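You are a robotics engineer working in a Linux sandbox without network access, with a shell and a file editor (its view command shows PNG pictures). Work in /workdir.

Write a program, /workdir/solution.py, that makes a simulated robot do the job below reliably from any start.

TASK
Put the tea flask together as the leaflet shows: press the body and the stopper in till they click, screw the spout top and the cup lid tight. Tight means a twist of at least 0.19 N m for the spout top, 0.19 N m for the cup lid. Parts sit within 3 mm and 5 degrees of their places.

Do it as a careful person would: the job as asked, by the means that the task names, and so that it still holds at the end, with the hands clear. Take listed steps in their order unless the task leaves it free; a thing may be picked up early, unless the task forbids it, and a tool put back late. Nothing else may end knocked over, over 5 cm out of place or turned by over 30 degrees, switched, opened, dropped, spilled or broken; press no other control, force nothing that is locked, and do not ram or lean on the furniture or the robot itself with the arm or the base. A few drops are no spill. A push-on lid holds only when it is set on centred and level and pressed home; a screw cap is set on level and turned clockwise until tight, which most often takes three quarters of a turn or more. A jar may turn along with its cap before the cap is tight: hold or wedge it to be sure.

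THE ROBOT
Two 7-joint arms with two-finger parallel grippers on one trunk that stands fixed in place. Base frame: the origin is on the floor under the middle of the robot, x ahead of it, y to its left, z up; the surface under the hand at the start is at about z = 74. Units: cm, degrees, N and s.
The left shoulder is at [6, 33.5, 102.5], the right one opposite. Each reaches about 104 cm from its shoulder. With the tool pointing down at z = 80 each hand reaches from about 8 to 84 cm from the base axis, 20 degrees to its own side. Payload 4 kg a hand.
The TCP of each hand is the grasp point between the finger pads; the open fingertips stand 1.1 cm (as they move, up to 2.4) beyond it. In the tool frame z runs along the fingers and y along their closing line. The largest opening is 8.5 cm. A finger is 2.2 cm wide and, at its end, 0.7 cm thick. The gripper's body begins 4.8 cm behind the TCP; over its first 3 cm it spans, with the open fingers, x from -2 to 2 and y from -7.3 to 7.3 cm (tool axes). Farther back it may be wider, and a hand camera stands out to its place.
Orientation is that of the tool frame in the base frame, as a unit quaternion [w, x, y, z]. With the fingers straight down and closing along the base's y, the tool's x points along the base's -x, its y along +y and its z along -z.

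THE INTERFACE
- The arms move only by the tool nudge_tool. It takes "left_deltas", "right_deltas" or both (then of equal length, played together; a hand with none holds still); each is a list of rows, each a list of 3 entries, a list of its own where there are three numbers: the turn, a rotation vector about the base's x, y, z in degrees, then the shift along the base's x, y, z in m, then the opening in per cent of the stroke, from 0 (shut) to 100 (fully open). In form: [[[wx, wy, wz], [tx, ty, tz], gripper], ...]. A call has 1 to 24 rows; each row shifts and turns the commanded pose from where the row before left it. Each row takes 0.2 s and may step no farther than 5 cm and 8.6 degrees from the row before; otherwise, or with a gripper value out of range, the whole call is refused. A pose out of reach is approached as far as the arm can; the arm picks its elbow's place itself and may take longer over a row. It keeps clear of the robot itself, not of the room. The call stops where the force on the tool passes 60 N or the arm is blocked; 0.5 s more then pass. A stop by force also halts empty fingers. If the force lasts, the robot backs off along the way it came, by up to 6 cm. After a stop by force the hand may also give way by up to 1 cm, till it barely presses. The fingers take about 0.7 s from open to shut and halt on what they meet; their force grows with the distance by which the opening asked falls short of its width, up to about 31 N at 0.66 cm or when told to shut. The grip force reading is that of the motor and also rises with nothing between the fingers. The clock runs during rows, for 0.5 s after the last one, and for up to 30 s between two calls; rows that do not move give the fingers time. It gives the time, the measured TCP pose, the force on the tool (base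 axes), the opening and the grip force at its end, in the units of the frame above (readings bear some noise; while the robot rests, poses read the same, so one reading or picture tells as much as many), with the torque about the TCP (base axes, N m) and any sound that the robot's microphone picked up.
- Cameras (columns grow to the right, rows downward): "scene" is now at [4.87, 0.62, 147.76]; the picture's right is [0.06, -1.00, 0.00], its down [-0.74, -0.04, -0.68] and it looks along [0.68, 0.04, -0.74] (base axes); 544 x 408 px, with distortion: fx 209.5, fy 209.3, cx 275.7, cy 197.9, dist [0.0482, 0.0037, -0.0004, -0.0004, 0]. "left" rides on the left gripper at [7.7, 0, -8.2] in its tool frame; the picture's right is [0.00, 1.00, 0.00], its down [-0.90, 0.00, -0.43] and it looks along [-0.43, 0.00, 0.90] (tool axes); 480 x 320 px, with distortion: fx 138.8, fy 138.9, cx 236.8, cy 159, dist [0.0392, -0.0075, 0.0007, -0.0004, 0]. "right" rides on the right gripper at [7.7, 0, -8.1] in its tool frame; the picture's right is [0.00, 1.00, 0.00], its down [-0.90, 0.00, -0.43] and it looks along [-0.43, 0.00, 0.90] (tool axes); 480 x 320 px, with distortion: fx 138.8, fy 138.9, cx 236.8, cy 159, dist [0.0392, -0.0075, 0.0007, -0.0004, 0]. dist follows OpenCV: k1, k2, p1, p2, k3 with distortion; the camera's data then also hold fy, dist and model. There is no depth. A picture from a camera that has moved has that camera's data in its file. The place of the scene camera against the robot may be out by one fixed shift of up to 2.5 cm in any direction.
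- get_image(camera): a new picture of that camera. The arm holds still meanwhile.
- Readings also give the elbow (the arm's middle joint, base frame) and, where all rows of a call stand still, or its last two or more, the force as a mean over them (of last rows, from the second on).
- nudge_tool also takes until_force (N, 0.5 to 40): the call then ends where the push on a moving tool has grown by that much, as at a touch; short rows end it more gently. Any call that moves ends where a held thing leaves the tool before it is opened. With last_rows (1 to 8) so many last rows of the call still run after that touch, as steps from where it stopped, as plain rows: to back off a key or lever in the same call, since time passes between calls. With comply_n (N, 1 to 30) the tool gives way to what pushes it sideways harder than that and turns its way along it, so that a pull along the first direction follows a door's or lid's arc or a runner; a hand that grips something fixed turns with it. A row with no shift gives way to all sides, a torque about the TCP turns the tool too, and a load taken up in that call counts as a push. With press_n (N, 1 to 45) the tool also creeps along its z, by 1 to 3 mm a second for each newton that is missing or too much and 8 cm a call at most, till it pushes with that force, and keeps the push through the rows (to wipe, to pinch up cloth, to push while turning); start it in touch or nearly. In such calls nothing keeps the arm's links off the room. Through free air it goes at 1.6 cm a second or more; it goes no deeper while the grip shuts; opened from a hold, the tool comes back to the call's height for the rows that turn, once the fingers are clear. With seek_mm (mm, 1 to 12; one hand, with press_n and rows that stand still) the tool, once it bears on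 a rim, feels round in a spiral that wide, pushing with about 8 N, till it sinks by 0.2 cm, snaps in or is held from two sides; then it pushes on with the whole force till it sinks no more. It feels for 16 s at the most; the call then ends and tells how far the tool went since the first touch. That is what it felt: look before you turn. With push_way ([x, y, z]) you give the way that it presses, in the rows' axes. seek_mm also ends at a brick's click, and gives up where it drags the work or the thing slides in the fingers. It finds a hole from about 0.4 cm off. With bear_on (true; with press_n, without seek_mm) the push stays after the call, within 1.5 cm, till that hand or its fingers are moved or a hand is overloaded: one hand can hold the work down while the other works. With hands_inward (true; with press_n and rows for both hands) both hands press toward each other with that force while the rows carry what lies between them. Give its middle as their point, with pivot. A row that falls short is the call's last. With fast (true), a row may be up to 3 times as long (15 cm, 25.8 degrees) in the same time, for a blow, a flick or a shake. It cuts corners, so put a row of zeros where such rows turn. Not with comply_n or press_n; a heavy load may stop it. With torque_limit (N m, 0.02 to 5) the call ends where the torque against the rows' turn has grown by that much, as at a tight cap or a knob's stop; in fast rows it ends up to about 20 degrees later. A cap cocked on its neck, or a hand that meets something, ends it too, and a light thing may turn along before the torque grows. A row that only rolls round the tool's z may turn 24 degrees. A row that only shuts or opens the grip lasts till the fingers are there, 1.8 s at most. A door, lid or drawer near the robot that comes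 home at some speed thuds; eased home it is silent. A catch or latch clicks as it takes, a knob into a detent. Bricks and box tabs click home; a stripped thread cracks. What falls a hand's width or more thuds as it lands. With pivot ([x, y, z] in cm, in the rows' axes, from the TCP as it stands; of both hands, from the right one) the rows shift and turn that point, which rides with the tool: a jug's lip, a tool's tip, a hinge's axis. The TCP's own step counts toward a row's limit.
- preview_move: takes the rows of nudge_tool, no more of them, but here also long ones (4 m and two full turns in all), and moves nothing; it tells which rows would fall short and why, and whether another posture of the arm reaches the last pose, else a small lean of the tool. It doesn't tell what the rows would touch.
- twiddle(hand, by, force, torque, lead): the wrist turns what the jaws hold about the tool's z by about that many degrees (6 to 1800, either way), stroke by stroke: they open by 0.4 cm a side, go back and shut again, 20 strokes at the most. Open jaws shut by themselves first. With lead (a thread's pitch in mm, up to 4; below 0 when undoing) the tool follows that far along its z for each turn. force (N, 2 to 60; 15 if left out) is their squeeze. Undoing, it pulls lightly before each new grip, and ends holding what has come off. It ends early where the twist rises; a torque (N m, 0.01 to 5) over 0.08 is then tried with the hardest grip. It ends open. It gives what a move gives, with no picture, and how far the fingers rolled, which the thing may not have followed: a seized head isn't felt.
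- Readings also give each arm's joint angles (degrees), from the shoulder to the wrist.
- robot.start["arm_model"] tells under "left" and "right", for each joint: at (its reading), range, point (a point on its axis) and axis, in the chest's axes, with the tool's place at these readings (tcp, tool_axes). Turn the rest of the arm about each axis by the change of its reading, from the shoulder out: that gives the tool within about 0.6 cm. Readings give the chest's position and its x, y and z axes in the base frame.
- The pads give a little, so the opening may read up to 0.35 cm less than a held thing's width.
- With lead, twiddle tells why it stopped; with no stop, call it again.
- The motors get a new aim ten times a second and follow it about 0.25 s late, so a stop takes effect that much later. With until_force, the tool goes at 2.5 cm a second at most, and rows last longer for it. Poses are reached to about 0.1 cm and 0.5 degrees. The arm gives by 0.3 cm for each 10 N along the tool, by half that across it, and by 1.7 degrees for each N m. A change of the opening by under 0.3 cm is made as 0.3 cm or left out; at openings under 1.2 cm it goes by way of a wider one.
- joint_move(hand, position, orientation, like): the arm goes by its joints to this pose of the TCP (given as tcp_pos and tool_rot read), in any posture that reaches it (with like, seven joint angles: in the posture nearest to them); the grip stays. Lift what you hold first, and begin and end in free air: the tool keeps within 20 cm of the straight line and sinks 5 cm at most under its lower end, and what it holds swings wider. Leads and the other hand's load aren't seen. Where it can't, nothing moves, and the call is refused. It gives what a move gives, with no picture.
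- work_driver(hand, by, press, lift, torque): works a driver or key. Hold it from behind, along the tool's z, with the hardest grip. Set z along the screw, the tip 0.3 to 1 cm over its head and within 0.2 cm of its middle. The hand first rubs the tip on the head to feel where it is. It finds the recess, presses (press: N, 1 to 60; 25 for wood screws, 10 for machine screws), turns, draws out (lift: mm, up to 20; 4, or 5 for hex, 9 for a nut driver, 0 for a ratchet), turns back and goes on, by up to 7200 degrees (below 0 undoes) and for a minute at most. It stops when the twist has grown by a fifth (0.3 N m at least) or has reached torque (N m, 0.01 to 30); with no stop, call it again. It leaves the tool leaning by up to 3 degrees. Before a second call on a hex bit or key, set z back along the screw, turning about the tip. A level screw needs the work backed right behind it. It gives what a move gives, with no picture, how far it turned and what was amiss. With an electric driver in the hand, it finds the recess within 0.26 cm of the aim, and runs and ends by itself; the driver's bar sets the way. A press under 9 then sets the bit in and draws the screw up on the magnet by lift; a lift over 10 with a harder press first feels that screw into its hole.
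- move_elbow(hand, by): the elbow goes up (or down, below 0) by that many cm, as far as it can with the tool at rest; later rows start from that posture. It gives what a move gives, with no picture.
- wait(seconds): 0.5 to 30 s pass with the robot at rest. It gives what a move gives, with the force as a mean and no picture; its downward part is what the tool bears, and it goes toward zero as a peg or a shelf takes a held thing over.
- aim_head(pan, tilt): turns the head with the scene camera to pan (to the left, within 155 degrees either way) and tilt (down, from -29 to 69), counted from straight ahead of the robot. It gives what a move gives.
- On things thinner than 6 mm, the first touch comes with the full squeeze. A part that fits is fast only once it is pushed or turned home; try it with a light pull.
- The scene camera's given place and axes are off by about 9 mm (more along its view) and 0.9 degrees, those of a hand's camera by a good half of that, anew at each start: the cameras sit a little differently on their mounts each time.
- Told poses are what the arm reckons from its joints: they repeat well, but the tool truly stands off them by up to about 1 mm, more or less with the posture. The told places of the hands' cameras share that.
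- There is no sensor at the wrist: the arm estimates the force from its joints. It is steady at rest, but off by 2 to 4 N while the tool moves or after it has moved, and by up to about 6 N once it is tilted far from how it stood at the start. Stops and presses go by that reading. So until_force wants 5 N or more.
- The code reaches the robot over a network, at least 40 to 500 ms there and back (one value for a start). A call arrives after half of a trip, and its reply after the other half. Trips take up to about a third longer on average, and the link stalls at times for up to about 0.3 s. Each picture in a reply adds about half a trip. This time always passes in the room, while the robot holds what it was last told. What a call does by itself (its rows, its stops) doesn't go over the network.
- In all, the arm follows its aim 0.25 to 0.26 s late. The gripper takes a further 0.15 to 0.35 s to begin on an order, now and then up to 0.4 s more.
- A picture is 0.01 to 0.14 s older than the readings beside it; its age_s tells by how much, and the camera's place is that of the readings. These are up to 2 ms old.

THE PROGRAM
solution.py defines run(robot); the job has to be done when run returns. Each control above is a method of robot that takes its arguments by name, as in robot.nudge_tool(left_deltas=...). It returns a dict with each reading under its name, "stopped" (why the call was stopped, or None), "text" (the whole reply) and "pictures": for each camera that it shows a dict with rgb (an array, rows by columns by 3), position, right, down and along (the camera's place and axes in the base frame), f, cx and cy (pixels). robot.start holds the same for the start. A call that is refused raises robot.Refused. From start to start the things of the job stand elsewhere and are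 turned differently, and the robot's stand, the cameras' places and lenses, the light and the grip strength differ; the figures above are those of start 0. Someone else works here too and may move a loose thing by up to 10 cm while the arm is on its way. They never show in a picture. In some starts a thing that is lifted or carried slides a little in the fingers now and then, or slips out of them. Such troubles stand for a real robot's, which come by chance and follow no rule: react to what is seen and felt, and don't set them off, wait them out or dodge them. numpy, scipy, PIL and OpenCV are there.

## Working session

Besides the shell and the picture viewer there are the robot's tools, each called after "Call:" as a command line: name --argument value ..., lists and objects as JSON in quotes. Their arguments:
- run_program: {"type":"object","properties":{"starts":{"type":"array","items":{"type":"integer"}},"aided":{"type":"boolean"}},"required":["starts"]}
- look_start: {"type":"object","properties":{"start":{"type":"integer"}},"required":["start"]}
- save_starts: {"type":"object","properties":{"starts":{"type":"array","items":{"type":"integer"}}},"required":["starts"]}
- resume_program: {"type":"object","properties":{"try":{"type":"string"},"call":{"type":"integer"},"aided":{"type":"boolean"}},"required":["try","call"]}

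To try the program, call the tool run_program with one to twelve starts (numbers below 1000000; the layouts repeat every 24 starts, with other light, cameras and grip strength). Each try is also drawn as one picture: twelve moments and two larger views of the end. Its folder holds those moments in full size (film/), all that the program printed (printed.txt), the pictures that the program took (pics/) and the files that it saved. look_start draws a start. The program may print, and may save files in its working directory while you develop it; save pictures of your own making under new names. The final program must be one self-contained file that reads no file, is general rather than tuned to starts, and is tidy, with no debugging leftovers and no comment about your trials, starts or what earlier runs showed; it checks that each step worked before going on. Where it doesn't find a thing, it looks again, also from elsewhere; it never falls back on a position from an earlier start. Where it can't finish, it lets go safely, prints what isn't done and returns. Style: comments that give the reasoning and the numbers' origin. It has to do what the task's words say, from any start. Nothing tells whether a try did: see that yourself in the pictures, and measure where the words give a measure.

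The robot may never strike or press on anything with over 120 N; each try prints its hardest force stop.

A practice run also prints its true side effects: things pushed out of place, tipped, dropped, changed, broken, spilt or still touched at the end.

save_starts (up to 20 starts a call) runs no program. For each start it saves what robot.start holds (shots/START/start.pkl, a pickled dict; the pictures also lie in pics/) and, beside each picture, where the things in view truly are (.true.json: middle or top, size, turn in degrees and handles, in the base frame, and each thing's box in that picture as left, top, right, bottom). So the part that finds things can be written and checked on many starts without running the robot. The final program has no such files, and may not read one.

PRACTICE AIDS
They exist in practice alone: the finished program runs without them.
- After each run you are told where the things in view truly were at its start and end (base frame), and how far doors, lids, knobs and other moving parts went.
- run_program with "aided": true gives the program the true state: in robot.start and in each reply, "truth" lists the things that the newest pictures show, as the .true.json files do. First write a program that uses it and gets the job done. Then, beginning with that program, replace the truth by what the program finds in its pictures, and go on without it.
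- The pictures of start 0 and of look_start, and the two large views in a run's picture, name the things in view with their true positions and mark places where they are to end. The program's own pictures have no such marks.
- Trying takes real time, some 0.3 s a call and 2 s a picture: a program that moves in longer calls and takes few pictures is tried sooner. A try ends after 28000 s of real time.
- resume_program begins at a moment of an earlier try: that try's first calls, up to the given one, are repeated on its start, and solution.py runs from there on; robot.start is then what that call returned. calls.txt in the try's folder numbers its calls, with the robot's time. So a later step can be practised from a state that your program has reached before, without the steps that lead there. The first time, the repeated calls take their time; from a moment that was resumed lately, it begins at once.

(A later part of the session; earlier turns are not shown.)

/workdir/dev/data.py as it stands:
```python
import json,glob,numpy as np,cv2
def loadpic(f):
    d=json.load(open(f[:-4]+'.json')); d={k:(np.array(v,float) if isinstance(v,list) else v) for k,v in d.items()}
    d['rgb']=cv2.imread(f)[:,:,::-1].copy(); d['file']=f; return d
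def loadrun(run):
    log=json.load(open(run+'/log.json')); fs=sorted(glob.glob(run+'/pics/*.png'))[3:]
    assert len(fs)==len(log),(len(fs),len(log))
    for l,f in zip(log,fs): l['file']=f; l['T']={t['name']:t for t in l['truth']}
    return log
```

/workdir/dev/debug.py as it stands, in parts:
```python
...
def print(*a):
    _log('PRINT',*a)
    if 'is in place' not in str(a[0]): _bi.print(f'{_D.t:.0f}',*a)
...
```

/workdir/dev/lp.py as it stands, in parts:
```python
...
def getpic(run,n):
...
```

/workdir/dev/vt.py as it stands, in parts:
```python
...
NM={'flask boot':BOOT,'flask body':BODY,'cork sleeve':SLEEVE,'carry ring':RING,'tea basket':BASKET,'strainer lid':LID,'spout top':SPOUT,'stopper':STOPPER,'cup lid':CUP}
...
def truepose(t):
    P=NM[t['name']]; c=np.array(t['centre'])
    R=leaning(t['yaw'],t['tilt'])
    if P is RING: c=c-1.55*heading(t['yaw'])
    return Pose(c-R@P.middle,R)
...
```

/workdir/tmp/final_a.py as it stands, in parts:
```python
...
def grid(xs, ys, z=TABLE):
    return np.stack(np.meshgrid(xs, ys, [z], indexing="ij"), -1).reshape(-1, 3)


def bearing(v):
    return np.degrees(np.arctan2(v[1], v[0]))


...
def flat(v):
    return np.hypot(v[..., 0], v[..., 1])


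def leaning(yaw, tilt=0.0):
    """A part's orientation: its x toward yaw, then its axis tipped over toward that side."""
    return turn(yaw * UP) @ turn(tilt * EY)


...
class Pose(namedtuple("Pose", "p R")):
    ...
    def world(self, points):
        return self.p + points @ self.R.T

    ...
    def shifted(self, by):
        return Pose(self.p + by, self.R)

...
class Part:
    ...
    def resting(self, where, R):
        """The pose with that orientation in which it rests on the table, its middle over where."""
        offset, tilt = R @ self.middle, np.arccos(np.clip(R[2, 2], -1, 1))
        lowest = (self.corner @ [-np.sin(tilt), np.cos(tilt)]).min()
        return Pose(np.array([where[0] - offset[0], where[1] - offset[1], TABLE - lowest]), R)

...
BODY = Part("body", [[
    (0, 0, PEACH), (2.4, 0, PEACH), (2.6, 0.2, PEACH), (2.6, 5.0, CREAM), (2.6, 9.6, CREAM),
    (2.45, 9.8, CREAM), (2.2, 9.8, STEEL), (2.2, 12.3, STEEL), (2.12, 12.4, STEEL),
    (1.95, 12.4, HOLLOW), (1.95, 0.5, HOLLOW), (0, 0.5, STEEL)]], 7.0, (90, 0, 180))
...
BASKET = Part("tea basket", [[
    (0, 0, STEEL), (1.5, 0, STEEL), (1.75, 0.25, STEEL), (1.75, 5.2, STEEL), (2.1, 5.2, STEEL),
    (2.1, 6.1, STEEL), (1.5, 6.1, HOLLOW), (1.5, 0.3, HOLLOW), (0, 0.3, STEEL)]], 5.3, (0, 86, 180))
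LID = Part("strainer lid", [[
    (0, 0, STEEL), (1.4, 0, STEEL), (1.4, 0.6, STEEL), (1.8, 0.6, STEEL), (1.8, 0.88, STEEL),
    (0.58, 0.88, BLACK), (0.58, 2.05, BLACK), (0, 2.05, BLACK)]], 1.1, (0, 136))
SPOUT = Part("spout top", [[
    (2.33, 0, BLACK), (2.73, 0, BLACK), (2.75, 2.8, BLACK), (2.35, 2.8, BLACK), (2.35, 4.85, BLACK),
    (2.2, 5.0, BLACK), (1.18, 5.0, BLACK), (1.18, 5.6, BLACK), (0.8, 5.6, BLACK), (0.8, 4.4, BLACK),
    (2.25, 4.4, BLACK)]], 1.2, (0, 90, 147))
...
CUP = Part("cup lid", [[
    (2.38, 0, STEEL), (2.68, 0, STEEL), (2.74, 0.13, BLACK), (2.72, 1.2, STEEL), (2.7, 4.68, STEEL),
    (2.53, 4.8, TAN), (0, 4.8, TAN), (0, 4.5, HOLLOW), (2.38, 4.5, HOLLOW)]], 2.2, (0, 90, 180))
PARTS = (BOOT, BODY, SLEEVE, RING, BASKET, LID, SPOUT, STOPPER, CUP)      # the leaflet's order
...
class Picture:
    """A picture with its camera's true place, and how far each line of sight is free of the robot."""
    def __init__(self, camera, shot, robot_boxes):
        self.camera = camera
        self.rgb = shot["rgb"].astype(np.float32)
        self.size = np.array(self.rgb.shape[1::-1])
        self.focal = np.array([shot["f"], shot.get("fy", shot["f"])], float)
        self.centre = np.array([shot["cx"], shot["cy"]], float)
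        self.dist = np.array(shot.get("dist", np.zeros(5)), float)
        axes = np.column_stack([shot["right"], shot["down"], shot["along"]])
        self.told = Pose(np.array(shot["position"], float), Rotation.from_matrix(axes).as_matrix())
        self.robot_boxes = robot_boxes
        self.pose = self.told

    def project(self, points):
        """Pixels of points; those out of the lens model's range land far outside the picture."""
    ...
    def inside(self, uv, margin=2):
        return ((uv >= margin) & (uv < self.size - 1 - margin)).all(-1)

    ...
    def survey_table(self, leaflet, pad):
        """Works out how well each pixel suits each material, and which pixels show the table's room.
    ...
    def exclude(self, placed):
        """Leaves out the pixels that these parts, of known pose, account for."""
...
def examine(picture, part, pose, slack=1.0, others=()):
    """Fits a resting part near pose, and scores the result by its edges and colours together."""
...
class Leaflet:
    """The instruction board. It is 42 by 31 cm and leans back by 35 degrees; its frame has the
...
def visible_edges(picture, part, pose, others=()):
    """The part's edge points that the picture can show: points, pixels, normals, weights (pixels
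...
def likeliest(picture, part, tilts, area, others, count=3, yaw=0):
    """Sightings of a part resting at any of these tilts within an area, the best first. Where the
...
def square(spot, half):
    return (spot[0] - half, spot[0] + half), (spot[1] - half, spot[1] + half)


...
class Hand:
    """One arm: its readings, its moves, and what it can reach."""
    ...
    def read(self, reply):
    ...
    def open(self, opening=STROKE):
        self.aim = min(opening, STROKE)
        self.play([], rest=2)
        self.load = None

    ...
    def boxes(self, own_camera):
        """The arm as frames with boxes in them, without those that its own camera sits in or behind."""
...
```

Call:
save_starts --starts '[2060,2061,2062,2063,2064,2065,2066,2067,2068,2069,2070,2071,2072,2073,2074,2075,2076,2077,2078,2079]'

```text
shots/2060: start.pkl, pics/000_scene.true.json, pics/000_right.true.json, pics/000_left.true.json
shots/2061: start.pkl, pics/000_scene.true.json, pics/000_right.true.json, pics/000_left.true.json
shots/2062: start.pkl, pics/000_scene.true.json, pics/000_right.true.json, pics/000_left.true.json
shots/2063: start.pkl, pics/000_scene.true.json, pics/000_right.true.json, pics/000_left.true.json
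shots/2064: start.pkl, pics/000_scene.true.json, pics/000_right.true.json, pics/000_left.true.json
shots/2065: start.pkl, pics/000_scene.true.json, pics/000_right.true.json, pics/000_left.true.json
shots/2066: start.pkl, pics/000_scene.true.json, pics/000_right.true.json, pics/000_left.true.json
shots/2067: start.pkl, pics/000_scene.true.json, pics/000_right.true.json, pics/000_left.true.json
shots/2068: start.pkl, pics/000_scene.true.json, pics/000_right.true.json, pics/000_left.true.json
shots/2069: start.pkl, pics/000_scene.true.json, pics/000_right.true.json, pics/000_left.true.json
shots/2070: start.pkl, pics/000_scene.true.json, pics/000_right.true.json, pics/000_left.true.json
shots/2071: start.pkl, pics/000_scene.true.json, pics/000_right.true.json, pics/000_left.true.json
shots/2072: start.pkl, pics/000_scene.true.json, pics/000_right.true.json, pics/000_left.true.json
shots/2073: start.pkl, pics/000_scene.true.json, pics/000_right.true.json, pics/000_left.true.json
shots/2074: start.pkl, pics/000_scene.true.json, pics/000_right.true.json, pics/000_left.true.json
shots/2075: start.pkl, pics/000_scene.true.json, pics/000_right.true.json, pics/000_left.true.json
shots/2076: start.pkl, pics/000_scene.true.json, pics/000_right.true.json, pics/000_left.true.json
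shots/2077: start.pkl, pics/000_scene.true.json, pics/000_right.true.json, pics/000_left.true.json
shots/2078: start.pkl, pics/000_scene.true.json, pics/000_right.true.json, pics/000_left.true.json
shots/2079: start.pkl, pics/000_scene.true.json, pics/000_right.true.json, pics/000_left.true.json
```

Call:
save_starts --starts '[2080,2081,2082,2083,2084,2085,2086,2087,2088,2089,2090,2091,2092,2093,2094,2095,2096,2097,2098,2099]'

```text
shots/2080: start.pkl, pics/000_scene.true.json, pics/000_right.true.json, pics/000_left.true.json
shots/2081: start.pkl, pics/000_scene.true.json, pics/000_right.true.json, pics/000_left.true.json
shots/2082: start.pkl, pics/000_scene.true.json, pics/000_right.true.json, pics/000_left.true.json
shots/2083: start.pkl, pics/000_scene.true.json, pics/000_right.true.json, pics/000_left.true.json
shots/2084: start.pkl, pics/000_scene.true.json, pics/000_right.true.json, pics/000_left.true.json
shots/2085: start.pkl, pics/000_scene.true.json, pics/000_right.true.json, pics/000_left.true.json
shots/2086: start.pkl, pics/000_scene.true.json, pics/000_right.true.json, pics/000_left.true.json
shots/2087: start.pkl, pics/000_scene.true.json, pics/000_right.true.json, pics/000_left.true.json
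shots/2088: start.pkl, pics/000_scene.true.json, pics/000_right.true.json, pics/000_left.true.json
shots/2089: start.pkl, pics/000_scene.true.json, pics/000_right.true.json, pics/000_left.true.json
shots/2090: start.pkl, pics/000_scene.true.json, pics/000_right.true.json, pics/000_left.true.json
shots/2091: start.pkl, pics/000_scene.true.json, pics/000_right.true.json, pics/000_left.true.json
shots/2092: start.pkl, pics/000_scene.true.json, pics/000_right.true.json, pics/000_left.true.json
shots/2093: start.pkl, pics/000_scene.true.json, pics/000_right.true.json, pics/000_left.true.json
shots/2094: start.pkl, pics/000_scene.true.json, pics/000_right.true.json, pics/000_left.true.json
shots/2095: start.pkl, pics/000_scene.true.json, pics/000_right.true.json, pics/000_left.true.json
shots/2096: start.pkl, pics/000_scene.true.json, pics/000_right.true.json, pics/000_left.true.json
shots/2097: start.pkl, pics/000_scene.true.json, pics/000_right.true.json, pics/000_left.true.json
shots/2098: start.pkl, pics/000_scene.true.json, pics/000_right.true.json, pics/000_left.true.json
shots/2099: start.pkl, pics/000_scene.true.json, pics/000_right.true.json, pics/000_left.true.json
```

```bash
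cd /workdir; cat src/20_parts.py; ls shots | wc -l; cat shots/2000/pics/000_left.true.json | cut -c1-900; python3 -c "
import pickle; s=pickle.load(open('shots/2000/start.pkl','rb')); print(s.keys())"
```

```text
# ---------------------------------------------------------------------------------------------
# The parts
# ---------------------------------------------------------------------------------------------

BLUE, CORK, ORANGE, RED, BLACK, STEEL, HOLLOW, PEACH, CREAM, TAN, GROUND = range(11)


class Part:
    """A body of revolution, its origin in the middle of its underside.

    outlines: closed, anticlockwise lists of (radius, height, material of the face that begins
    there). reach: the fingertips come down to that height on it. tilts: the angles of its axis at
    which it can rest on the table. loop: points along anything that sticks out of it."""

    def __init__(self, name, outlines, reach, tilts, loop=np.zeros((0, 3))):
        self.name, self.reach, self.tilts, self.loop = name, reach, tilts, loop
        self.outlines = [np.array(outline, float) for outline in outlines]
        table = np.vstack(self.outlines)
        self.corner, self.material = table[:, :2], table[:, 2].astype(int)
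        self.run = np.vstack([np.roll(o, -1, 0) for o in self.outlines])[:, :2] - self.corner
        self.normal = unit(self.run[:, ::-1] * [1, -1])
        self.previous = np.concatenate([np.roll(rows, 1) for rows in np.split(
            np.arange(len(table)), np.cumsum([len(o) for o in self.outlines])[:-1])])
        self.radius, self.height = self.corner.max(0)
        self.middle = self.height / 2 * UP
        self.hull = np.vstack([loop] + [r * heading(angle) + z * UP for r, z in self.corner
                                        for angle in range(0, 360, 30)])

    def width(self, low, high):
        """Its greatest width between two heights."""
        z0, z1 = self.corner[:, 1], self.corner[:, 1] + self.run[:, 1]
        return 2 * self.corner[(np.maximum(z0, z1) > low) & (np.minimum(z0, z1) < high), 0].max()

    def grip(self, pose, R, along=None):
        """The pose in which a tool with orientation R grips it, and its width there.

        Its axis passes through the pads 1 cm from their tips. Unless told where along it, they go
        as far as they may: from above to its reach, from below to just past its middle."""
        axis = pose.R[:, 2]
        tips = np.array([[-1.1, 0, 1.0], [1.1, 0, 1.0]]) @ R.T
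        if axis @ R[:, 2] < 0.1:
            width, deepest = self.width(self.reach, np.inf), self.reach - (tips @ axis).min()
        else:
            end = min(self.height - 0.15, max(2.5, 0.55 * self.height))
            width, deepest = self.width(0, end), end - (tips @ axis).max()
        centre = pose.p + (along or deepest) * axis
        centre[2] = max(centre[2], TABLE + 0.15 - tips[:, 2].min())
        return Pose(centre - (fingertip(width) - 1.0) * R[:, 2], R), width

    def footprints(self, pose):
        """Rows of (x, y, x, y, radius, top): strips with round ends that cover it from above."""
        inset = min(0.4 * self.radius, self.height / 2)
        ends = pose.world(np.outer([inset, self.height - inset], UP))
        top = pose.world(self.hull)[:, 2].max()
        rows = [[*ends[0, :2], *ends[1, :2], self.radius, top]]
        if len(self.loop):
            rows.append([*ends[0, :2], *pose.world(self.loop.mean(0))[:2], 1.3, top])
        return rows

    def resting(self, where, R):
        """The pose with that orientation in which it rests on the table, its middle over where."""
        offset, tilt = R @ self.middle, np.arccos(np.clip(R[2, 2], -1, 1))
        lowest = (self.corner @ [-np.sin(tilt), np.cos(tilt)]).min()
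        return Pose(np.array([where[0] - offset[0], where[1] - offset[1], TABLE - lowest]), R)

    def cast(self, pose, eye, rays):
        """Distance to the first face that each ray meets (inf if none), and its material."""
        o, d = pose.local(eye), (rays @ pose.R)[:, None, :]
        a, b = self.normal.T
        rest = (self.normal * self.corner).sum(1) - b * o[2]     # a face is a*r + b*z = constant
        qa = a * a * flat(d) ** 2 - (b * d[..., 2]) ** 2
        qb = a * a * (d[..., :2] @ o[:2]) + rest * b * d[..., 2]
        qc = a * a * (o[:2] @ o[:2]) - rest ** 2
        square = np.where(np.abs(a) < 1e-6, 0.0, qb * qb - qa * qc)
        with np.errstate(invalid="ignore", divide="ignore"):
            t = (-qb + np.array([-1, 1])[:, None, None] * np.sqrt(square)) / qa
            hit = o + t[..., None] * d
            dr, dz = flat(hit) - self.corner[:, 0], hit[..., 2] - self.corner[:, 1]
            share = (dr * self.run[:, 0] + dz * self.run[:, 1]) / (self.run ** 2).sum(1)
            good = (t > 0) & (share >= 0) & (share <= 1) & (np.abs(dr * a + dz * b) < 1e-3)
        t = np.where(good, t, np.inf).min(0)
        return t.min(1), self.material[t.argmin(1)]

    def edges(self, pose, eye, spacing):
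        """Points, tangents and weights along the lines that show as edges from eye. The points
        stand a hair off the surface, so that the face they belong to doesn't hide them."""
        o = pose.local(eye)
        toward, rho = np.arctan2(o[1], o[0]), max(flat(o), 1e-6)
        rows = []

        def add(angle, r, z, outward, around, up, weight):
            c, s = np.cos(angle), np.sin(angle)
            rows.append(np.column_stack(np.broadcast_arrays(
                r * c, r * s, z, outward * c - around * s, outward * s + around * c, up, weight)))

        for i, (r, z) in enumerate(self.corner):
            before, after = self.normal[self.previous[i]], self.normal[i]
            if r > 0:
                count = int(np.clip(2 * np.pi * r / spacing, 12, 90))
                angle = toward + (np.arange(count) + 0.5) * 2 * np.pi / count
                front = [n[0] * (rho * np.cos(angle - toward) - r) + n[1] * (o[2] - z) > 0
                         for n in (before, after)]
                materials = {self.material[self.previous[i]], self.material[i]}
                # A contour or a change of material always shows; a sharp crease only by shading.
                # The body's peach fades into its cream without an edge.
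                inner = 0.3 if before @ after < 0.5 else 0.0
                if len(materials) > 1 and materials != {PEACH, CREAM}:
                    inner = 1.0
                weight = np.where(front[0] != front[1], 1.0, inner * front[0])
                off = 0.008 * unit(before + after)
                add(angle, r + off[0], z + off[1], 0, 1, 0, weight * 2 * np.pi * r / count)
            if after[0] > 0.1:
                cos = (r - after[1] * (o[2] - z) / after[0]) / rho
                length = np.linalg.norm(self.run[i])
                count = int(np.ceil(length / spacing))
                spots = self.corner[i] + 0.008 * after + np.outer((np.arange(count) + 0.5) / count,
                                                                   self.run[i])
                outward, up = self.run[i] / length
                for side in (-1, 1) if abs(cos) < 1 else ():
                    add(toward + side * np.arccos(cos), *spots.T, outward, 0, up, length / count)
        rows = np.vstack(rows)
        rows = rows[rows[:, 6] > 0]
        points = pose.world(rows[:, :3])
        seen = self.spares(pose, eye, points)
        return points[seen], rows[seen, 3:6] @ pose.R.T, rows[seen, 6]

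    def spares(self, pose, eye, points):
        """Whether each point can be seen past this part."""
        return self.cast(pose, eye, unit(points - eye))[0] > np.linalg.norm(points - eye, axis=1) - 0.03


# The outlines were measured in close side views of the parts held in the fingers.
BOOT = Part("boot", [[
    (0, 0, BLUE), (2.9, 0, BLUE), (3.1, 0.2, BLUE), (3.1, 1.6, BLUE), (2.8, 1.6, BLUE),
    (2.68, 1.5, BLUE), (2.68, 0.4, BLUE), (0, 0.4, BLUE)]], 0.3, (0, 90, 180))
BODY = Part("body", [[
    (0, 0, PEACH), (2.4, 0, PEACH), (2.6, 0.2, PEACH), (2.6, 5.0, CREAM), (2.6, 9.6, CREAM),
    (2.45, 9.8, CREAM), (2.2, 9.8, STEEL), (2.2, 12.3, STEEL), (2.12, 12.4, STEEL),
    (1.95, 12.4, HOLLOW), (1.95, 0.5, HOLLOW), (0, 0.5, STEEL)]], 7.0, (90, 0, 180))
SLEEVE = Part("cork sleeve", [[
    (2.7, 0, CORK), (2.95, 0, CORK), (2.95, 4.8, CORK), (2.7, 4.8, CORK)]], 3.0, (0, 90))
RING = Part("carry ring", [[
    (2.3, 0, ORANGE), (2.7, 0, ORANGE), (2.7, 0.8, ORANGE), (2.3, 0.8, ORANGE)]], 0.15, (0,),
    loop=np.array([heading(a) * [1.55, 1.15, 0] + [4.1, 0, 0.4] for a in range(-100, 101, 20)]))
BASKET = Part("tea basket", [[
    (0, 0, STEEL), (1.5, 0, STEEL), (1.75, 0.25, STEEL), (1.75, 5.2, STEEL), (2.1, 5.2, STEEL),
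    (2.1, 6.1, STEEL), (1.5, 6.1, HOLLOW), (1.5, 0.3, HOLLOW), (0, 0.3, STEEL)]], 5.3, (0, 86, 180))
LID = Part("strainer lid", [[
    (0, 0, STEEL), (1.4, 0, STEEL), (1.4, 0.6, STEEL), (1.8, 0.6, STEEL), (1.8, 0.88, STEEL),
    (0.58, 0.88, BLACK), (0.58, 2.05, BLACK), (0, 2.05, BLACK)]], 1.1, (0, 136))
SPOUT = Part("spout top", [[
    (2.33, 0, BLACK), (2.73, 0, BLACK), (2.75, 2.8, BLACK), (2.35, 2.8, BLACK), (2.35, 4.85, BLACK),
    (2.2, 5.0, BLACK), (1.18, 5.0, BLACK), (1.18, 5.6, BLACK), (0.8, 5.6, BLACK), (0.8, 4.4, BLACK),
    (2.25, 4.4, BLACK)]], 1.2, (0, 90, 147))
STOPPER = Part("stopper", [[
    (0, 0, RED), (0.68, 0, RED), (0.75, 0.08, RED), (0.75, 0.8, RED), (1.2, 0.8, RED),
    (1.2, 1.9, RED), (1.1, 2.0, RED), (0, 2.0, RED)]], 0.95, (0, 90, 180))
CUP = Part("cup lid", [[
    (2.38, 0, STEEL), (2.68, 0, STEEL), (2.74, 0.13, BLACK), (2.72, 1.2, STEEL), (2.7, 4.68, STEEL),
    (2.53, 4.8, TAN), (0, 4.8, TAN), (0, 4.5, HOLLOW), (2.38, 4.5, HOLLOW)]], 2.2, (0, 90, 180))
PARTS = (BOOT, BODY, SLEEVE, RING, BASKET, LID, SPOUT, STOPPER, CUP)      # the leaflet's order

# Heights over the table of a part's underside, which follow from the outlines. mouth: there it
# begins to fit closely on its host. stop: the hand lowers it that far. seat: there it ends.
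# The caps stop on their threads, two turns of 0.35 cm above their seats. The sleeve stops where the
# palm nears the neck, and slides the rest of the way.
Joint = namedtuple("Joint", "host mouth stop seat")
JOINTS = {BOOT: Joint(None, 0.0, 0.0, 0.0), BODY: Joint(BOOT, 1.6, 0.4, 0.4),
          SLEEVE: Joint(BODY, 10.2, 4.6, 1.6), RING: Joint(BODY, 12.8, 10.2, 10.2),
          BASKET: Joint(BODY, 12.8, 7.6, 7.6), LID: Joint(BASKET, 13.7, 13.1, 13.1),
          SPOUT: Joint(BODY, 13.7, 11.8, 11.1), STOPPER: Joint(SPOUT, 16.7, 15.9, 15.9),
          CUP: Joint(SPOUT, 16.1, 14.65, 13.9)}
PRESSED, SCREWED = (BODY, STOPPER), (SPOUT, CUP)


def assembled(parts):
    """These parts in their seats, as one part; it can be gripped like the body."""
    outlines = [part.outlines[0] + [0, JOINTS[part].seat, 0] for part in parts]
    return Part("flask", outlines, JOINTS[BODY].seat + BODY.reach, (0, 93))


# ---------------------------------------------------------------------------------------------
# The hand's shape
# ---------------------------------------------------------------------------------------------

def fingertip(opening):
    """How far the tips stand beyond the TCP: 1.1 when open, 2.4 when shut, on a 5.75 cm link."""
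    return np.sqrt(5.75 ** 2 - (opening / 2 - 0.55) ** 2) - 3.3


def hand_boxes(opening):
    """The hand as boxes (low corner, high corner) in the tool frame, the two pads first; from the
    robot's description and from pictures of one hand taken by the other."""
    h, tip = opening / 2, fingertip(opening)
    finger = [[(-1.1, h, tip - 3.8), (1.1, h + 0.7, tip)],
              [(-0.8, h + 0.7, tip - 3.8), (0.8, h + 1.4, tip - 0.6)],
              [(-1.9, h - 0.1, tip - 5.6), (1.9, h + 3.1, tip - 3.7)],
              [(-1.9, min(h, 2.0), -9.0), (1.9, 6.1 + 0.28 * h, tip - 5.6)]]
    boxes = []
    for low, high in finger:
        boxes += [[low, high], [(low[0], -high[1], low[2]), (high[0], -low[1], high[2])]]
    return np.array(boxes + [[(-2.0, -4.2, -10.0), (2.0, 4.2, -4.7)],        # palm
                             [(-5.4, -1.6, -11.7), (-2.8, 1.6, -7.9)],       # box on its back
                             [(-3.9, -3.9, -33.0), (3.9, 3.9, -9.9)],        # wrist
                             [(3.5, -4.7, -16.0), (8.0, 4.7, -13.4)],        # the wrist's own visor
                             [(6.1, -1.4, -11.2), (9.3, 1.4, -8.0)]])        # camera


@lru_cache(maxsize=None)
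def hand_points(opening, first_box=0):
    """Points at most 2 cm apart on the surface of the hand's boxes, from the given box on."""
    clouds = []
    for low, high in hand_boxes(opening)[first_box:]:
        ticks = [np.linspace(a, b, int(np.ceil((b - a) / 2)) + 1) for a, b in zip(low, high)]
        cloud = np.stack(np.meshgrid(*ticks), -1).reshape(-1, 3)
        clouds.append(cloud[((cloud == low) | (cloud == high)).any(1)])
    return np.vstack(clouds)
124
{"time_s": 0.0, "things": [{"name": "flask boot", "centre": [51.3, 13.0, 74.8], "size": [6.2, 6.2, 1.6], "yaw": -123.0, "tilt": 0, "foot_top_z": [74.0, 75.6], "box": [162, 103, 193, 133]}, {"name": "cork sleeve", "centre": [73.1, 17.8, 76.4], "size": [5.9, 5.9, 4.8], "yaw": 139.0, "tilt": 0, "foot_top_z": [74.0, 78.8], "box": [194, 185, 219, 214]}, {"name": "carry ring", "centre": [48.8, -0.8, 74.4], "size": [8.5, 5.4, 0.8], "yaw": 32.0, "tilt": 0, "foot_top_z": [74.0, 74.8], "box": [86, 83, 128, 123]}, {"name": "tea basket", "centre": [72.2, 7.0, 77.0], "size": [4.2, 4.2, 6.1], "yaw": 94.0, "tilt": 0, "foot_top_z": [74.0, 80.1], "box": [152, 187, 171, 206]}, {"name": "strainer lid", "centre": [80.7, 5.7, 75.0], "size": [3.6, 3.6, 2.1], "yaw": -93.0, "tilt": 0, "foot_top_z": [74.0, 76.1]}, {"name": "flask body", "centre": [71.3, 30.0, 76.6], "size": [5.2, 5.2, 12.4], "yaw": -139.0, "tilt
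dict_keys(['stopped', 'text', 't', 'left_tcp_pos', 'left_tool_rot', 'left_force', 'left_ft_torque', 'left_grip_width', 'left_finger_force', 'left_joint angles', 'left_elbow', 'right_tcp_pos', 'right_tool_rot', 'right_force', 'right_ft_torque', 'right_grip_width', 'right_finger_force', 'right_joint angles', 'right_elbow', 'chest position', 'chest axes', 'head pan, tilt', 'pictures', 'arm_model'])
```

```bash
cd /workdir; cat > dev/st.py <<'EOF'
exec(open('/workdir/dev/vt.py').read())
def startpics(n):
    st=pickle.load(open(f'/workdir/shots/{n}/start.pkl','rb'))
    class R: start=st
    H=[Hand(R,'left'),Hand(R,'right')]; out={}
    for cam in ('scene','left','right'):
        pic=Picture(cam,st['pictures'][cam],[b for h in H for b in h.boxes(h.side==cam)])
        T=json.load(open(f'/workdir/shots/{n}/pics/000_{cam}.true.json'))['things']
        pic.truth={NM[t['name']]:truepose(t) for t in T if t['name'] in NM}; out[cam]=pic
    allt={}
    for p in out.values(): allt.update(p.truth)
    return out,allt
STARTS=sorted(int(d.split('/')[-1]) for d in glob.glob('/workdir/shots/*'))
def sharp(rgb):
    g=rgb.mean(2); grad=[np.hypot(*(cv2.Sobel(cv2.GaussianBlur(g,(0,0),s),-1,*o) for o in ((1,0),(0,1)))) for s in (0.7,2.0)]
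    top=(grad[1]>np.percentile(grad[1],97))
    return np.median(cv2.dilate(grad[0],np.ones((3,3)))[top]/cv2.dilate(grad[1],np.ones((3,3)))[top])
def noise(rgb):
    d=rgb-cv2.GaussianBlur(rgb,(0,0),1.5); return np.median(np.linalg.norm(d,axis=2))
EOF
cat > tmp/q2.py <<'EOF'
exec(open('/workdir/dev/st.py').read())
rows=[]
for n in STARTS:
    P,T=startpics(n)
    for cam,p in P.items(): rows.append((n,cam,sharp(p.rgb),noise(p.rgb),np.median(p.rgb),p.size[0],p.focal[0]))
for cam in('scene','left','right'):
    a=np.array([r[2:] for r in rows if r[1]==cam]); print(cam); print(np.percentile(a,[0,2,10,25,50,75,90,98,100],axis=0).T.round(2)); print(np.corrcoef(a[:,:3].T).round(2))
rows.sort(key=lambda r:r[2]); print([(r[0],r[1],round(r[2],2)) for r in rows[:14]])
pickle.dump(rows,open('tmp/cams.pkl','wb'))
for r in ('026_start1018','026_start1008','026_start1012'):
    for cam in('left','right','scene'):
        print(r,cam,[round(sharp(loadpic(f)['rgb'].astype(np.float32)),2) for f in sorted(glob.glob(f'runs/{r}/pics/*{cam}.png'))[:7]])
print([round(sharp(loadpic(f)['rgb'].astype(np.float32)),2) for f in sorted(glob.glob(f'runs/027_start1018/pics/*left.png'))])
print([round(sharp(loadpic(f)['rgb'].astype(np.float32)),2) for f in sorted(glob.glob(f'runs/027_start1018/pics/*right.png'))])
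EOF
python3 tmp/q2.py | sed 's/np.float32//g'
```

```text
scene
[[  1.95   1.98   2.01   2.05   2.13   2.2    2.23   2.29   2.31]
 [  1.11   1.17   1.32   1.47   1.86   2.69   3.2    3.38   3.53]
 [ 84.    88.46 100.   106.   113.   121.   131.   136.   146.  ]
 [544.   544.   544.   544.   544.   544.   544.   544.   544.  ]
 [199.   199.97 208.77 217.12 236.2  259.12 272.5  281.26 284.9 ]]
[[ 1.   -0.03 -0.08]
 [-0.03  1.    0.02]
 [-0.08  0.02  1.  ]]
left
[[  1.63   1.68   1.75   1.85   1.95   2.01   2.11   2.2    2.23]
 [  1.01   1.05   1.14   1.35   1.87   2.49   2.81   3.22   3.24]
 [ 77.    81.76  94.   102.   112.   124.25 135.   148.16 157.  ]
 [480.   480.   480.   480.   480.   480.   480.   480.   480.  ]
 [138.8  138.8  138.8  138.8  138.8  138.8  138.8  138.8  138.8 ]]
[[ 1.    0.06 -0.12]
 [ 0.06  1.   -0.06]
 [-0.12 -0.06  1.  ]]
right
[[  1.61   1.67   1.78   1.85   1.93   2.02   2.13   2.2    2.22]
 [  1.1    1.15   1.23   1.42   1.84   2.42   2.94   3.29   3.37]
 [ 88.    90.46 102.   106.75 118.   133.   143.   156.54 176.  ]
 [480.   480.   480.   480.   480.   480.   480.   480.   480.  ]
 [138.8  138.8  138.8  138.8  138.8  138.8  138.8  138.8  138.8 ]]
[[ 1.   -0.17 -0.17]
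 [-0.17  1.   -0.07]
 [-0.17 -0.07  1.  ]]
[(13, 'right', (1.61)), (2088, 'left', (1.63)), (2094, 'left', (1.63)), (2049, 'right', (1.64)), (14, 'right', (1.65)), (2029, 'left', (1.67)), (2017, 'left', (1.68)), (2077, 'left', (1.68)), (2096, 'right', (1.68)), (0, 'left', (1.68)), (2055, 'left', (1.7)), (2046, 'left', (1.71)), (2065, 'left', (1.71)), (10, 'left', (1.71))]
026_start1018 left [(1.63), (1.64), (1.65), (1.65), (1.64), (1.65)]
026_start1018 right [(1.74), (1.76), (1.76), (1.74), (1.75), (1.75)]
026_start1018 scene [(2.19), (2.22)]
026_start1008 left [(1.92), (1.95), (1.94), (1.98), (1.95), (1.98), (1.99)]
026_start1008 right [(1.82), (1.88), (1.85), (1.87), (1.81), (1.88), (1.85)]
026_start1008 scene [(2.13), (2.21), (2.22)]
026_start1012 left [(2.15), (2.18), (2.18), (2.16), (2.17), (2.15), (2.2)]
026_start1012 right [(1.98), (2.03), (2.01), (2.03), (2.04), (2.04), (2.04)]
026_start1012 scene [(2.26), (2.3)]
[(1.63), (1.64), (1.64), (1.64), (1.65), (1.65), (1.68), (1.66), (1.65), (1.66), (1.66), (1.62), (1.66), (1.64), (1.67), (1.66), (1.65), (1.66), (1.66), (1.65), (1.66), (1.63), (1.65), (1.63), (1.66), (1.65), (1.65), (1.66)]
[(1.74), (1.77), (1.75), (1.74), (1.75), (1.77), (1.78), (1.77), (1.75), (1.73), (1.75), (1.78), (1.73), (1.76), (1.75), (1.8), (1.75), (1.81), (1.74), (1.77), (1.77), (1.75), (1.77), (1.76), (1.76), (1.77), (1.77), (1.77), (1.74), (1.74), (1.75), (1.73), (1.74), (1.76), (1.75), (1.74), (1.75), (1.75), (1.76), (1.76), (1.75), (1.76), (1.75), (1.73), (1.76), (1.73)]
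```

```bash
cd /workdir; cat > tmp/q3.py <<'EOF'
exec(open('/workdir/dev/st.py').read())
def sharpen(rgb,gain,target=1.1):
    v=3.51/(sharp(rgb)**2-1)-target
    return rgb+np.clip(gain*v,0,2)*(rgb-cv2.GaussianBlur(rgb,(0,0),1.3))
rows=[]
for n in STARTS[int(sys.argv[1])::2]:
    P,T=startpics(n)
    for cam in('left','right','scene'):
        p=P[cam]; rgb=p.rgb; s0=sharp(rgb)
        for gain in (0,0.8,1.4):
            p.rgb=sharpen(rgb,gain).astype(np.float32); p.__dict__.pop('steps',None); p.survey_table(None,0.3); s1=sharp(p.rgb)
            for part,pose in T.items():
                if part is BODY: pose=part.resting(pose.world(part.middle),leaning(bearing(pose.R[:,0]),90))
                others=[(a,b) for a,b in T.items() if a is not part and a is not BODY]
                D=np.linalg.norm(pose.p-p.pose.p)
                if cam!='scene' and D>38 or not p.inside(p.project(pose.p),25) or visible_edges(p,part,pose,others)[4]<0.85: continue
                if part is BODY: continue
                r=max((examine(p,part,pose.shifted(d),1.0,others) for d in ([np.zeros(3)] if cam!='scene' else grid([-2,0,2],[-2,0,2],0))),key=lambda s:s.score)
                rows.append((n,cam,gain,s0,s1,part.name,part.name,r.score,r.fit.match,noise(rgb)))
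                if cam!='scene' and part in(SPOUT,BASKET,LID,CUP):
                    for o in (SPOUT,BASKET,LID,CUP):
                        if o is not part:
                            f=likeliest(p,o,[0],square(pose.p,3.5),[],2)
                            p.exclude([])
                            rows.append((n,cam,gain,s0,s1,part.name,o.name,f[0].score if f else 0,0,noise(rgb)))
pickle.dump(rows,open(f'tmp/q3_{sys.argv[1]}.pkl','wb'))
EOF
(OMP_NUM_THREADS=1 python3 tmp/q3.py 0 & OMP_NUM_THREADS=1 python3 tmp/q3.py 1; wait); cat > tmp/q4.py <<'EOF'
import pickle,numpy as np
rows=pickle.load(open('tmp/q3_0.pkl','rb'))+pickle.load(open('tmp/q3_1.pkl','rb'))
for scene in (0,1):
  for lo,hi in ((0,1.76),(1.76,1.95),(1.95,3)):
    for gain in (0,0.8,1.4):
        R=[r for r in rows if (r[1]=='scene')==scene and r[2]==gain and lo<=r[3]<hi]
        if not R: continue
        out=f'{scene} {lo} g{gain} s1={np.mean([r[4] for r in R]):.2f} '
        for nm in sorted({r[5] for r in R}):
            a=np.array([r[7] for r in R if r[5]==r[6]==nm]); out+=f'{nm[-5:]}({len(a)}) {np.percentile(a,5):.2f}/{np.median(a):.2f} '
        f=[r[7] for r in R if r[5]!=r[6]]
        if f: out+=f' false {np.percentile(f,90):.2f} {max(f):.2f}'
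        print(out)
R=[r for r in rows if r[2]==0.8 and r[5]!=r[6]]
true={(r[0],r[1],r[5]):r[7] for r in rows if r[2]==0.8 and r[5]==r[6]}
for a in sorted({(r[5],r[6]) for r in R}):
    f=np.array([(r[7],r[7]-true[r[0],r[1],r[5]]) for r in R if (r[5],r[6])==a]); print(a,len(f),np.percentile(f[:,0],[50,90,100]).round(2),'over true',np.percentile(f[:,1],[50,90,100]).round(2))
EOF
python3 tmp/q4.py
```

```text
0 0 g0 s1=1.72 boot(2) 0.58/0.60  ring(3) 0.44/0.48 leeve(1) 0.33/0.33 t top(1) 0.60/0.60 r lid(1) 0.65/0.65 asket(1) 0.58/0.58  false 0.50 0.57
0 0 g0.8 s1=1.86 boot(2) 0.62/0.63  ring(3) 0.49/0.57 leeve(1) 0.43/0.43 t top(1) 0.63/0.63 r lid(1) 0.70/0.70 asket(1) 0.63/0.63  false 0.53 0.60
0 0 g1.4 s1=1.96 boot(2) nan/nan  ring(3) nan/nan leeve(1) nan/nan t top(1) 0.65/0.65 r lid(1) 0.72/0.72 asket(1) 0.64/0.64  false 0.55 0.63
0 1.76 g0 s1=1.88 boot(8) 0.62/0.68  ring(3) 0.55/0.59 leeve(8) 0.31/0.40 p lid(6) 0.54/0.63 t top(2) 0.70/0.71 opper(3) 0.77/0.84 r lid(9) 0.32/0.57 asket(3) 0.56/0.62  false 0.41 0.66
0 1.76 g0.8 s1=1.96 boot(8) 0.62/0.69  ring(3) 0.59/0.61 leeve(8) 0.33/0.43 p lid(6) 0.57/0.65 t top(2) 0.71/0.72 opper(3) 0.78/0.87 r lid(9) 0.33/0.61 asket(3) 0.57/0.64  false 0.47 0.65
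0 1.76 g1.4 s1=2.02 boot(8) nan/nan  ring(3) nan/nan leeve(8) nan/nan p lid(6) 0.57/0.66 t top(2) 0.72/0.73 opper(3) 0.79/0.89 r lid(9) 0.34/0.63 asket(3) 0.58/0.65  false 0.48 0.64
0 1.95 g0 s1=2.06 boot(4) 0.62/0.64  ring(6) 0.60/0.69 leeve(7) 0.48/0.53 p lid(3) 0.61/0.70 t top(2) 0.75/0.76 opper(1) 0.40/0.40 r lid(5) 0.38/0.65 asket(5) 0.44/0.69  false 0.52 0.68
0 1.95 g0.8 s1=2.08 boot(4) 0.62/0.64  ring(6) 0.61/0.69 leeve(7) 0.48/0.53 p lid(3) 0.61/0.72 t top(2) 0.76/0.77 opper(1) 0.40/0.40 r lid(5) 0.38/0.66 asket(5) 0.44/0.69  false 0.52 0.68
0 1.95 g1.4 s1=2.09 boot(4) 0.62/0.64  ring(6) 0.62/0.70 leeve(7) 0.49/0.54 p lid(3) 0.61/0.72 t top(2) 0.77/0.77 opper(1) 0.40/0.40 r lid(5) 0.38/0.66 asket(5) 0.44/0.69  false 0.52 0.68
1 1.95 g0 s1=2.13 boot(122) 0.72/0.82  ring(104) 0.53/0.61 leeve(99) 0.57/0.68 p lid(123) 0.65/0.74 t top(110) 0.61/0.77 opper(121) 0.41/0.81 r lid(111) 0.37/0.67 asket(111) 0.60/0.75 
1 1.95 g0.8 s1=2.13 boot(122) 0.72/0.82  ring(104) 0.53/0.61 leeve(99) 0.57/0.68 p lid(123) 0.66/0.74 t top(110) 0.61/0.77 opper(121) 0.41/0.81 r lid(111) 0.37/0.67 asket(111) 0.60/0.75 
1 1.95 g1.4 s1=2.13 boot(122) 0.72/0.82  ring(104) 0.53/0.61 leeve(99) 0.58/0.68 p lid(123) 0.66/0.74 t top(110) 0.61/0.77 opper(121) 0.41/0.81 r lid(111) 0.37/0.67 asket(111) 0.60/0.75 
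('cup lid', 'spout top') 9 [0.18 0.28 0.28] over true [-0.46 -0.42 -0.37]
('cup lid', 'strainer lid') 9 [0.36 0.43 0.43] over true [-0.28 -0.25 -0.24]
('cup lid', 'tea basket') 9 [0.23 0.33 0.33] over true [-0.39 -0.36 -0.32]
('spout top', 'cup lid') 5 [0.27 0.28 0.28] over true [-0.48 -0.43 -0.41]
('spout top', 'strainer lid') 5 [0.47 0.5  0.5 ] over true [-0.26 -0.17 -0.12]
('spout top', 'tea basket') 5 [0.58 0.59 0.6 ] over true [-0.15 -0.07 -0.03]
('strainer lid', 'cup lid') 15 [0.   0.08 0.17] over true [-0.63 -0.36 -0.14]
('strainer lid', 'spout top') 15 [0.   0.07 0.13] over true [-0.61 -0.36 -0.17]
('strainer lid', 'tea basket') 15 [0.29 0.32 0.33] over true [-0.35 -0.04 -0.01]
('tea basket', 'cup lid') 9 [0.17 0.22 0.22] over true [-0.47 -0.3  -0.28]
('tea basket', 'spout top') 9 [0.3  0.36 0.41] over true [-0.35 -0.16 -0.14]
('tea basket', 'strainer lid') 9 [0.54 0.66 0.68] over true [-0.11  0.07  0.24]sol:412: RuntimeWarning: invalid value encountered in log
sol:412: RuntimeWarning: invalid value encountered in log
```

```bash
cd /workdir; cat > tmp/q5.py <<'EOF'
__name__='x'
exec(open('/workdir/dev/lp.py').read())
exec(open('/workdir/dev/st.py').read().split('\n',1)[1])
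def sharpen(rgb,gain,target=1.1):
    v=3.51/(sharp(rgb)**2-1)-target
    return np.clip(rgb+np.clip(gain*v,0,2)*(rgb-cv2.GaussianBlur(rgb,(0,0),1.3)),0,255).astype(np.float32)
rows=[]; rng=np.random.default_rng(0)
for run in sorted(glob.glob('runs/02[457]_*'))[int(sys.argv[1])::2]:
    D=pickle.load(open(run+'/pics.pkl','rb'))
    for d in D[11:45:2]:
        if d['cam']=='scene' or d['load']: continue
        p,d=getpic(run,d['n']); rgb=p.rgb; s0=sharp(rgb)
        lf=d['leaflet'] and Leaflet(d['leaflet'][0],bearing(d['leaflet'][1][:,0]))
        items=[]
        for part,pose in d['P'].items():
            t=[t for k,t in d['truth'].items() if k==part.name]
            if not t or part not in PARTS or pose.tilt>5 or t[0]['tilt']>2: continue
            tp=truepose(t[0]); others=[(a,b) for a,b in d['P'].items() if a is not part]
            if flat(tp.p-pose.p)>1 or np.linalg.norm(tp.world(part.middle)-p.pose.p)>32 or not p.inside(p.project(tp.p),25) or visible_edges(p,part,tp,others)[4]<0.8: continue
            items.append((part,tp,others))
        for gain in (0,0.8,1.4,2.0):
            p.rgb=sharpen(rgb,gain); p.__dict__.pop('steps',None); p.survey_table(lf,0.3)
            for part,tp,others in items:
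                r=examine(p,part,tp.shifted([0.15,-0.15,0]),1.0,others)
                rows.append((run,d['n'],gain,s0,part.name,r.score,r.fit.match,flat(r.fit.pose.p-tp.p),noise(rgb),r.score**2/max(r.fit.match,1e-3)))
pickle.dump(rows,open(f'tmp/q5_{sys.argv[1]}.pkl','wb'))
EOF
time (OMP_NUM_THREADS=1 python3 tmp/q5.py 0 & OMP_NUM_THREADS=1 python3 tmp/q5.py 1; wait); cat > tmp/q6.py <<'EOF'
import pickle,numpy as np
rows=pickle.load(open('tmp/q5_0.pkl','rb'))+pickle.load(open('tmp/q5_1.pkl','rb'))
for lo,hi in ((0,1.78),(1.78,1.95),(1.95,3)):
    for gain in (0,0.8,1.4,2.0):
        R=[r for r in rows if r[2]==gain and lo<=r[3]<hi]
        out=f'{lo} g{gain} n{len(R)} err {np.mean([r[7] for r in R]):.3f} {np.percentile([r[7] for r in R],95):.2f} '
        for nm in sorted({r[4] for r in R}):
            a=np.array([r[5:7] for r in R if r[4]==nm]); out+=f'{nm[-5:]} {np.percentile(a[:,0],3):.2f}/{np.median(a[:,0]):.2f}/m{np.median(a[:,1]):.2f} '
        print(out)
R=sorted([r for r in rows if r[2]==1.4],key=lambda r:r[5])[:14]
for r in R: print(r[0][5:],r[1],r[4],np.round([r[3],r[5],r[6],r[9]],2))
EOF
python3 tmp/q6.py
```

```text
0 g0 n127 err 0.176 0.40 body 0.53/0.54/m0.44 boot 0.33/0.72/m0.56  ring 0.63/0.73/m0.62 leeve 0.48/0.57/m0.42 p lid 0.50/0.58/m0.44 t top 0.56/0.68/m0.52 opper 0.29/0.69/m0.53 r lid 0.48/0.60/m0.50 asket 0.32/0.56/m0.41 
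0 g0.8 n127 err 0.171 0.37 body 0.54/0.57/m0.49 boot 0.33/0.75/m0.63  ring 0.69/0.78/m0.68 leeve 0.53/0.60/m0.49 p lid 0.53/0.64/m0.48 t top 0.58/0.70/m0.55 opper 0.29/0.70/m0.54 r lid 0.50/0.62/m0.54 asket 0.34/0.58/m0.44 
0 g1.4 n127 err 0.175 0.36 body 0.53/0.59/m0.52 boot 0.34/0.77/m0.66  ring 0.72/0.81/m0.72 leeve 0.53/0.62/m0.52 p lid 0.56/0.66/m0.52 t top 0.59/0.71/m0.57 opper 0.29/0.71/m0.57 r lid 0.52/0.63/m0.55 asket 0.32/0.59/m0.47 
0 g2.0 n127 err 0.169 0.36 body 0.51/0.60/m0.51 boot 0.34/0.79/m0.69  ring 0.73/0.82/m0.74 leeve 0.54/0.63/m0.55 p lid 0.57/0.67/m0.57 t top 0.60/0.72/m0.59 opper 0.30/0.72/m0.58 r lid 0.53/0.64/m0.57 asket 0.33/0.61/m0.49 
1.78 g0 n322 err 0.142 0.29 body 0.49/0.53/m0.51 boot 0.34/0.76/m0.64  ring 0.60/0.78/m0.69 leeve 0.38/0.58/m0.48 p lid 0.54/0.65/m0.52 t top 0.32/0.74/m0.59 opper 0.40/0.76/m0.62 r lid 0.52/0.62/m0.54 asket 0.47/0.62/m0.49 
1.78 g0.8 n322 err 0.142 0.30 body 0.50/0.54/m0.53 boot 0.35/0.79/m0.66  ring 0.62/0.79/m0.71 leeve 0.39/0.60/m0.51 p lid 0.55/0.66/m0.55 t top 0.32/0.75/m0.61 opper 0.40/0.77/m0.63 r lid 0.55/0.63/m0.57 asket 0.48/0.64/m0.51 
1.78 g1.4 n322 err 0.142 0.30 body 0.51/0.56/m0.53 boot 0.36/0.81/m0.68  ring 0.64/0.80/m0.73 leeve 0.39/0.61/m0.53 p lid 0.55/0.68/m0.56 t top 0.33/0.76/m0.62 opper 0.41/0.78/m0.65 r lid 0.56/0.64/m0.58 asket 0.50/0.65/m0.52 
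1.78 g2.0 n322 err 0.140 0.30 body 0.51/0.57/m0.54 boot 0.37/0.82/m0.69  ring 0.65/0.81/m0.74 leeve 0.40/0.62/m0.55 p lid 0.56/0.70/m0.58 t top 0.33/0.76/m0.63 opper 0.42/0.78/m0.66 r lid 0.57/0.65/m0.59 asket 0.50/0.66/m0.54 
1.95 g0 n307 err 0.138 0.25 body 0.53/0.63/m0.55 boot 0.37/0.82/m0.68  ring 0.74/0.82/m0.76 leeve 0.46/0.61/m0.55 p lid 0.50/0.73/m0.62 t top 0.62/0.75/m0.65 opper 0.43/0.80/m0.67 r lid 0.54/0.67/m0.66 asket 0.50/0.61/m0.53 
1.95 g0.8 n307 err 0.139 0.25 body 0.53/0.63/m0.55 boot 0.37/0.83/m0.69  ring 0.75/0.83/m0.76 leeve 0.47/0.61/m0.56 p lid 0.50/0.73/m0.62 t top 0.63/0.76/m0.65 opper 0.43/0.81/m0.67 r lid 0.54/0.67/m0.67 asket 0.50/0.61/m0.54 
1.95 g1.4 n307 err 0.139 0.25 body 0.53/0.64/m0.55 boot 0.37/0.83/m0.69  ring 0.75/0.83/m0.76 leeve 0.47/0.61/m0.56 p lid 0.50/0.73/m0.62 t top 0.63/0.76/m0.65 opper 0.43/0.81/m0.68 r lid 0.54/0.68/m0.67 asket 0.50/0.61/m0.54 
1.95 g2.0 n307 err 0.139 0.25 body 0.53/0.64/m0.55 boot 0.37/0.83/m0.70  ring 0.75/0.83/m0.76 leeve 0.47/0.61/m0.57 p lid 0.50/0.73/m0.63 t top 0.63/0.76/m0.65 opper 0.43/0.81/m0.68 r lid 0.54/0.68/m0.67 asket 0.50/0.61/m0.54 
025_start43 32 stopper [2.12 0.   0.04 0.  ]
025_start26 36 stopper [1.75 0.   0.06 0.  ]
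024_start45 36 stopper [1.87 0.   0.05 0.  ]
025_start28 34 stopper [1.95 0.   0.14 0.  ]
024_start30 36 spout top [1.9  0.   0.16 0.  ]
024_start27 36 spout top [2.02 0.02 0.11 0.  ]
025_start29 32 cork sleeve [1.89 0.07 0.2  0.03]
025_start41 36 cup lid [1.98 0.09 0.11 0.07]
025_start37 34 tea basket [1.64 0.21 0.19 0.23]
024_start25 38 spout top [1.84 0.25 0.32 0.19]
025_start37 34 boot [1.64 0.33 0.52 0.21]
024_start35 34 boot [1.71 0.34 0.53 0.22]
027_start1012 38 stopper [2.05 0.34 0.35 0.33]
024_start45 36 boot [1.87 0.35 0.53 0.23]
real	3m8.786s
user	6m3.333s
sys	0m0.804s
```

```bash
cd /workdir; python3 dev/lp.py 4 1 025_start43:32 025_start26:36 024_start30:36 025_start29:32 025_start37:34 024_start25:38 024_start35:34 027_start1012:38; cat dev/ed.py; grep -n -B12 -A8 "didn't get hold" runs/027_start1012/log.txt | cut -c1-170
```

```text
def sub(f,*pairs):
    f='/workdir/src/'+f+'.py' if '/' not in f else f
    s=open(f).read()
    for a,b in zip(pairs[::2],pairs[1::2]):
        assert s.count(a)==1,(f,s.count(a),a[:70])
        s=s.replace(a,b)
    open(f,'w').write(s)
def between(f,a,b,new):
    f='/workdir/src/'+f+'.py' if '/' not in f else f
    s=open(f).read(); assert s.count(a)==1,(f,s.count(a),a)
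    i=s.index(a); j=s.index(b,i+1) if b else len(s)
    open(f,'w').write(s[:i]+new+s[j:])
117- 170.1 c66    . nudge r 2  [48.02, 7.0, 83.23] F [0.6, 0.5, 0.7] w 8.52 q [37, 49, -12, 73, 10, 59, -6]  
118- 170.1 c67   pic 21 right call 67
119- 170.1 c67     locate cup lid 0.79 D19 err[ 0.08  0.03 -0.  ] tilt0
120- 170.1 c67     locate boot 0.72 D20 err[ 0.16  0.03 -0.  ] tilt0
121- 170.1 c67     locate stopper 0.83 D24 err[ 0.16  0.08 -0.  ] tilt0
122- 170.1 c67 PICK tea basket right [71.08 -5.38 81.75] [23. 15. -0.] 0.4
123- 174.6 c68    . nudge r 13  [71.1, -5.45, 86.73] F [2.2, -1.2, -1.8] w 8.52 q [20, 53, -7, 59, 7, 54, -3]  
124- 174.6 c69   pic 22 right call 69
125- 174.6 c69     locate tea basket 0.59 D23 err[ 0.04 -0.01  0.05] tilt0
126- 176.6 c70    . nudge r 4  [71.0, -5.33, 86.73] F [2.7, 0.3, -1.0] w 6.24 q [20, 53, -7, 59, 7, 54, -3]  
127- 179.8 c71    . nudge r 13 {'until_force': 10.0} [71.0, -5.31, 81.67] F [-0.5, 0.1, -2.6] w 6.24 q [20, 56, -7, 62, 7, 47, -3]  
128- 181.9 c72    . nudge r 2  [70.99, -5.31, 81.68] F [-0.6, 0.0, -2.5] w 0.0 q [20, 56, -7, 62, 7, 47, -3]  
129: 181.9 c72 PRINT the fingers didn't get hold of the tea basket
130- 183.3 c73    . nudge r 2  [71.0, -5.31, 81.68] F [-0.6, 0.0, -2.5] w 1.99 q [20, 56, -7, 62, 7, 47, -3]  
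131- 187.4 c74    . nudge r 10 {'until_force': 20.0} [71.0, -5.33, 89.71] F [2.1, -1.7, -1.7] w 1.99 q [19, 51, -9, 57, 8, 58, -4]  
132- 187.4 c74 PICK tea basket right [71.02 -5.23 81.75] [ 3. 15. -0.] 0.4
133- 191.0 c75    . nudge r 8  [70.99, -5.22, 86.65] F [0.0, 0.2, -0.3] w 8.47 q [25, 53, 0, 57, 7, 56, -26]  
134- 191.0 c76   pic 23 right call 76
135- 191.0 c76     locate tea basket none
136- 191.0 c76   LOSE tea basket [71.34 -5.21 77.05] [73.8  3.8 77. ]
137- 191.0 c76 PRINT the tea basket isn't where it was
```

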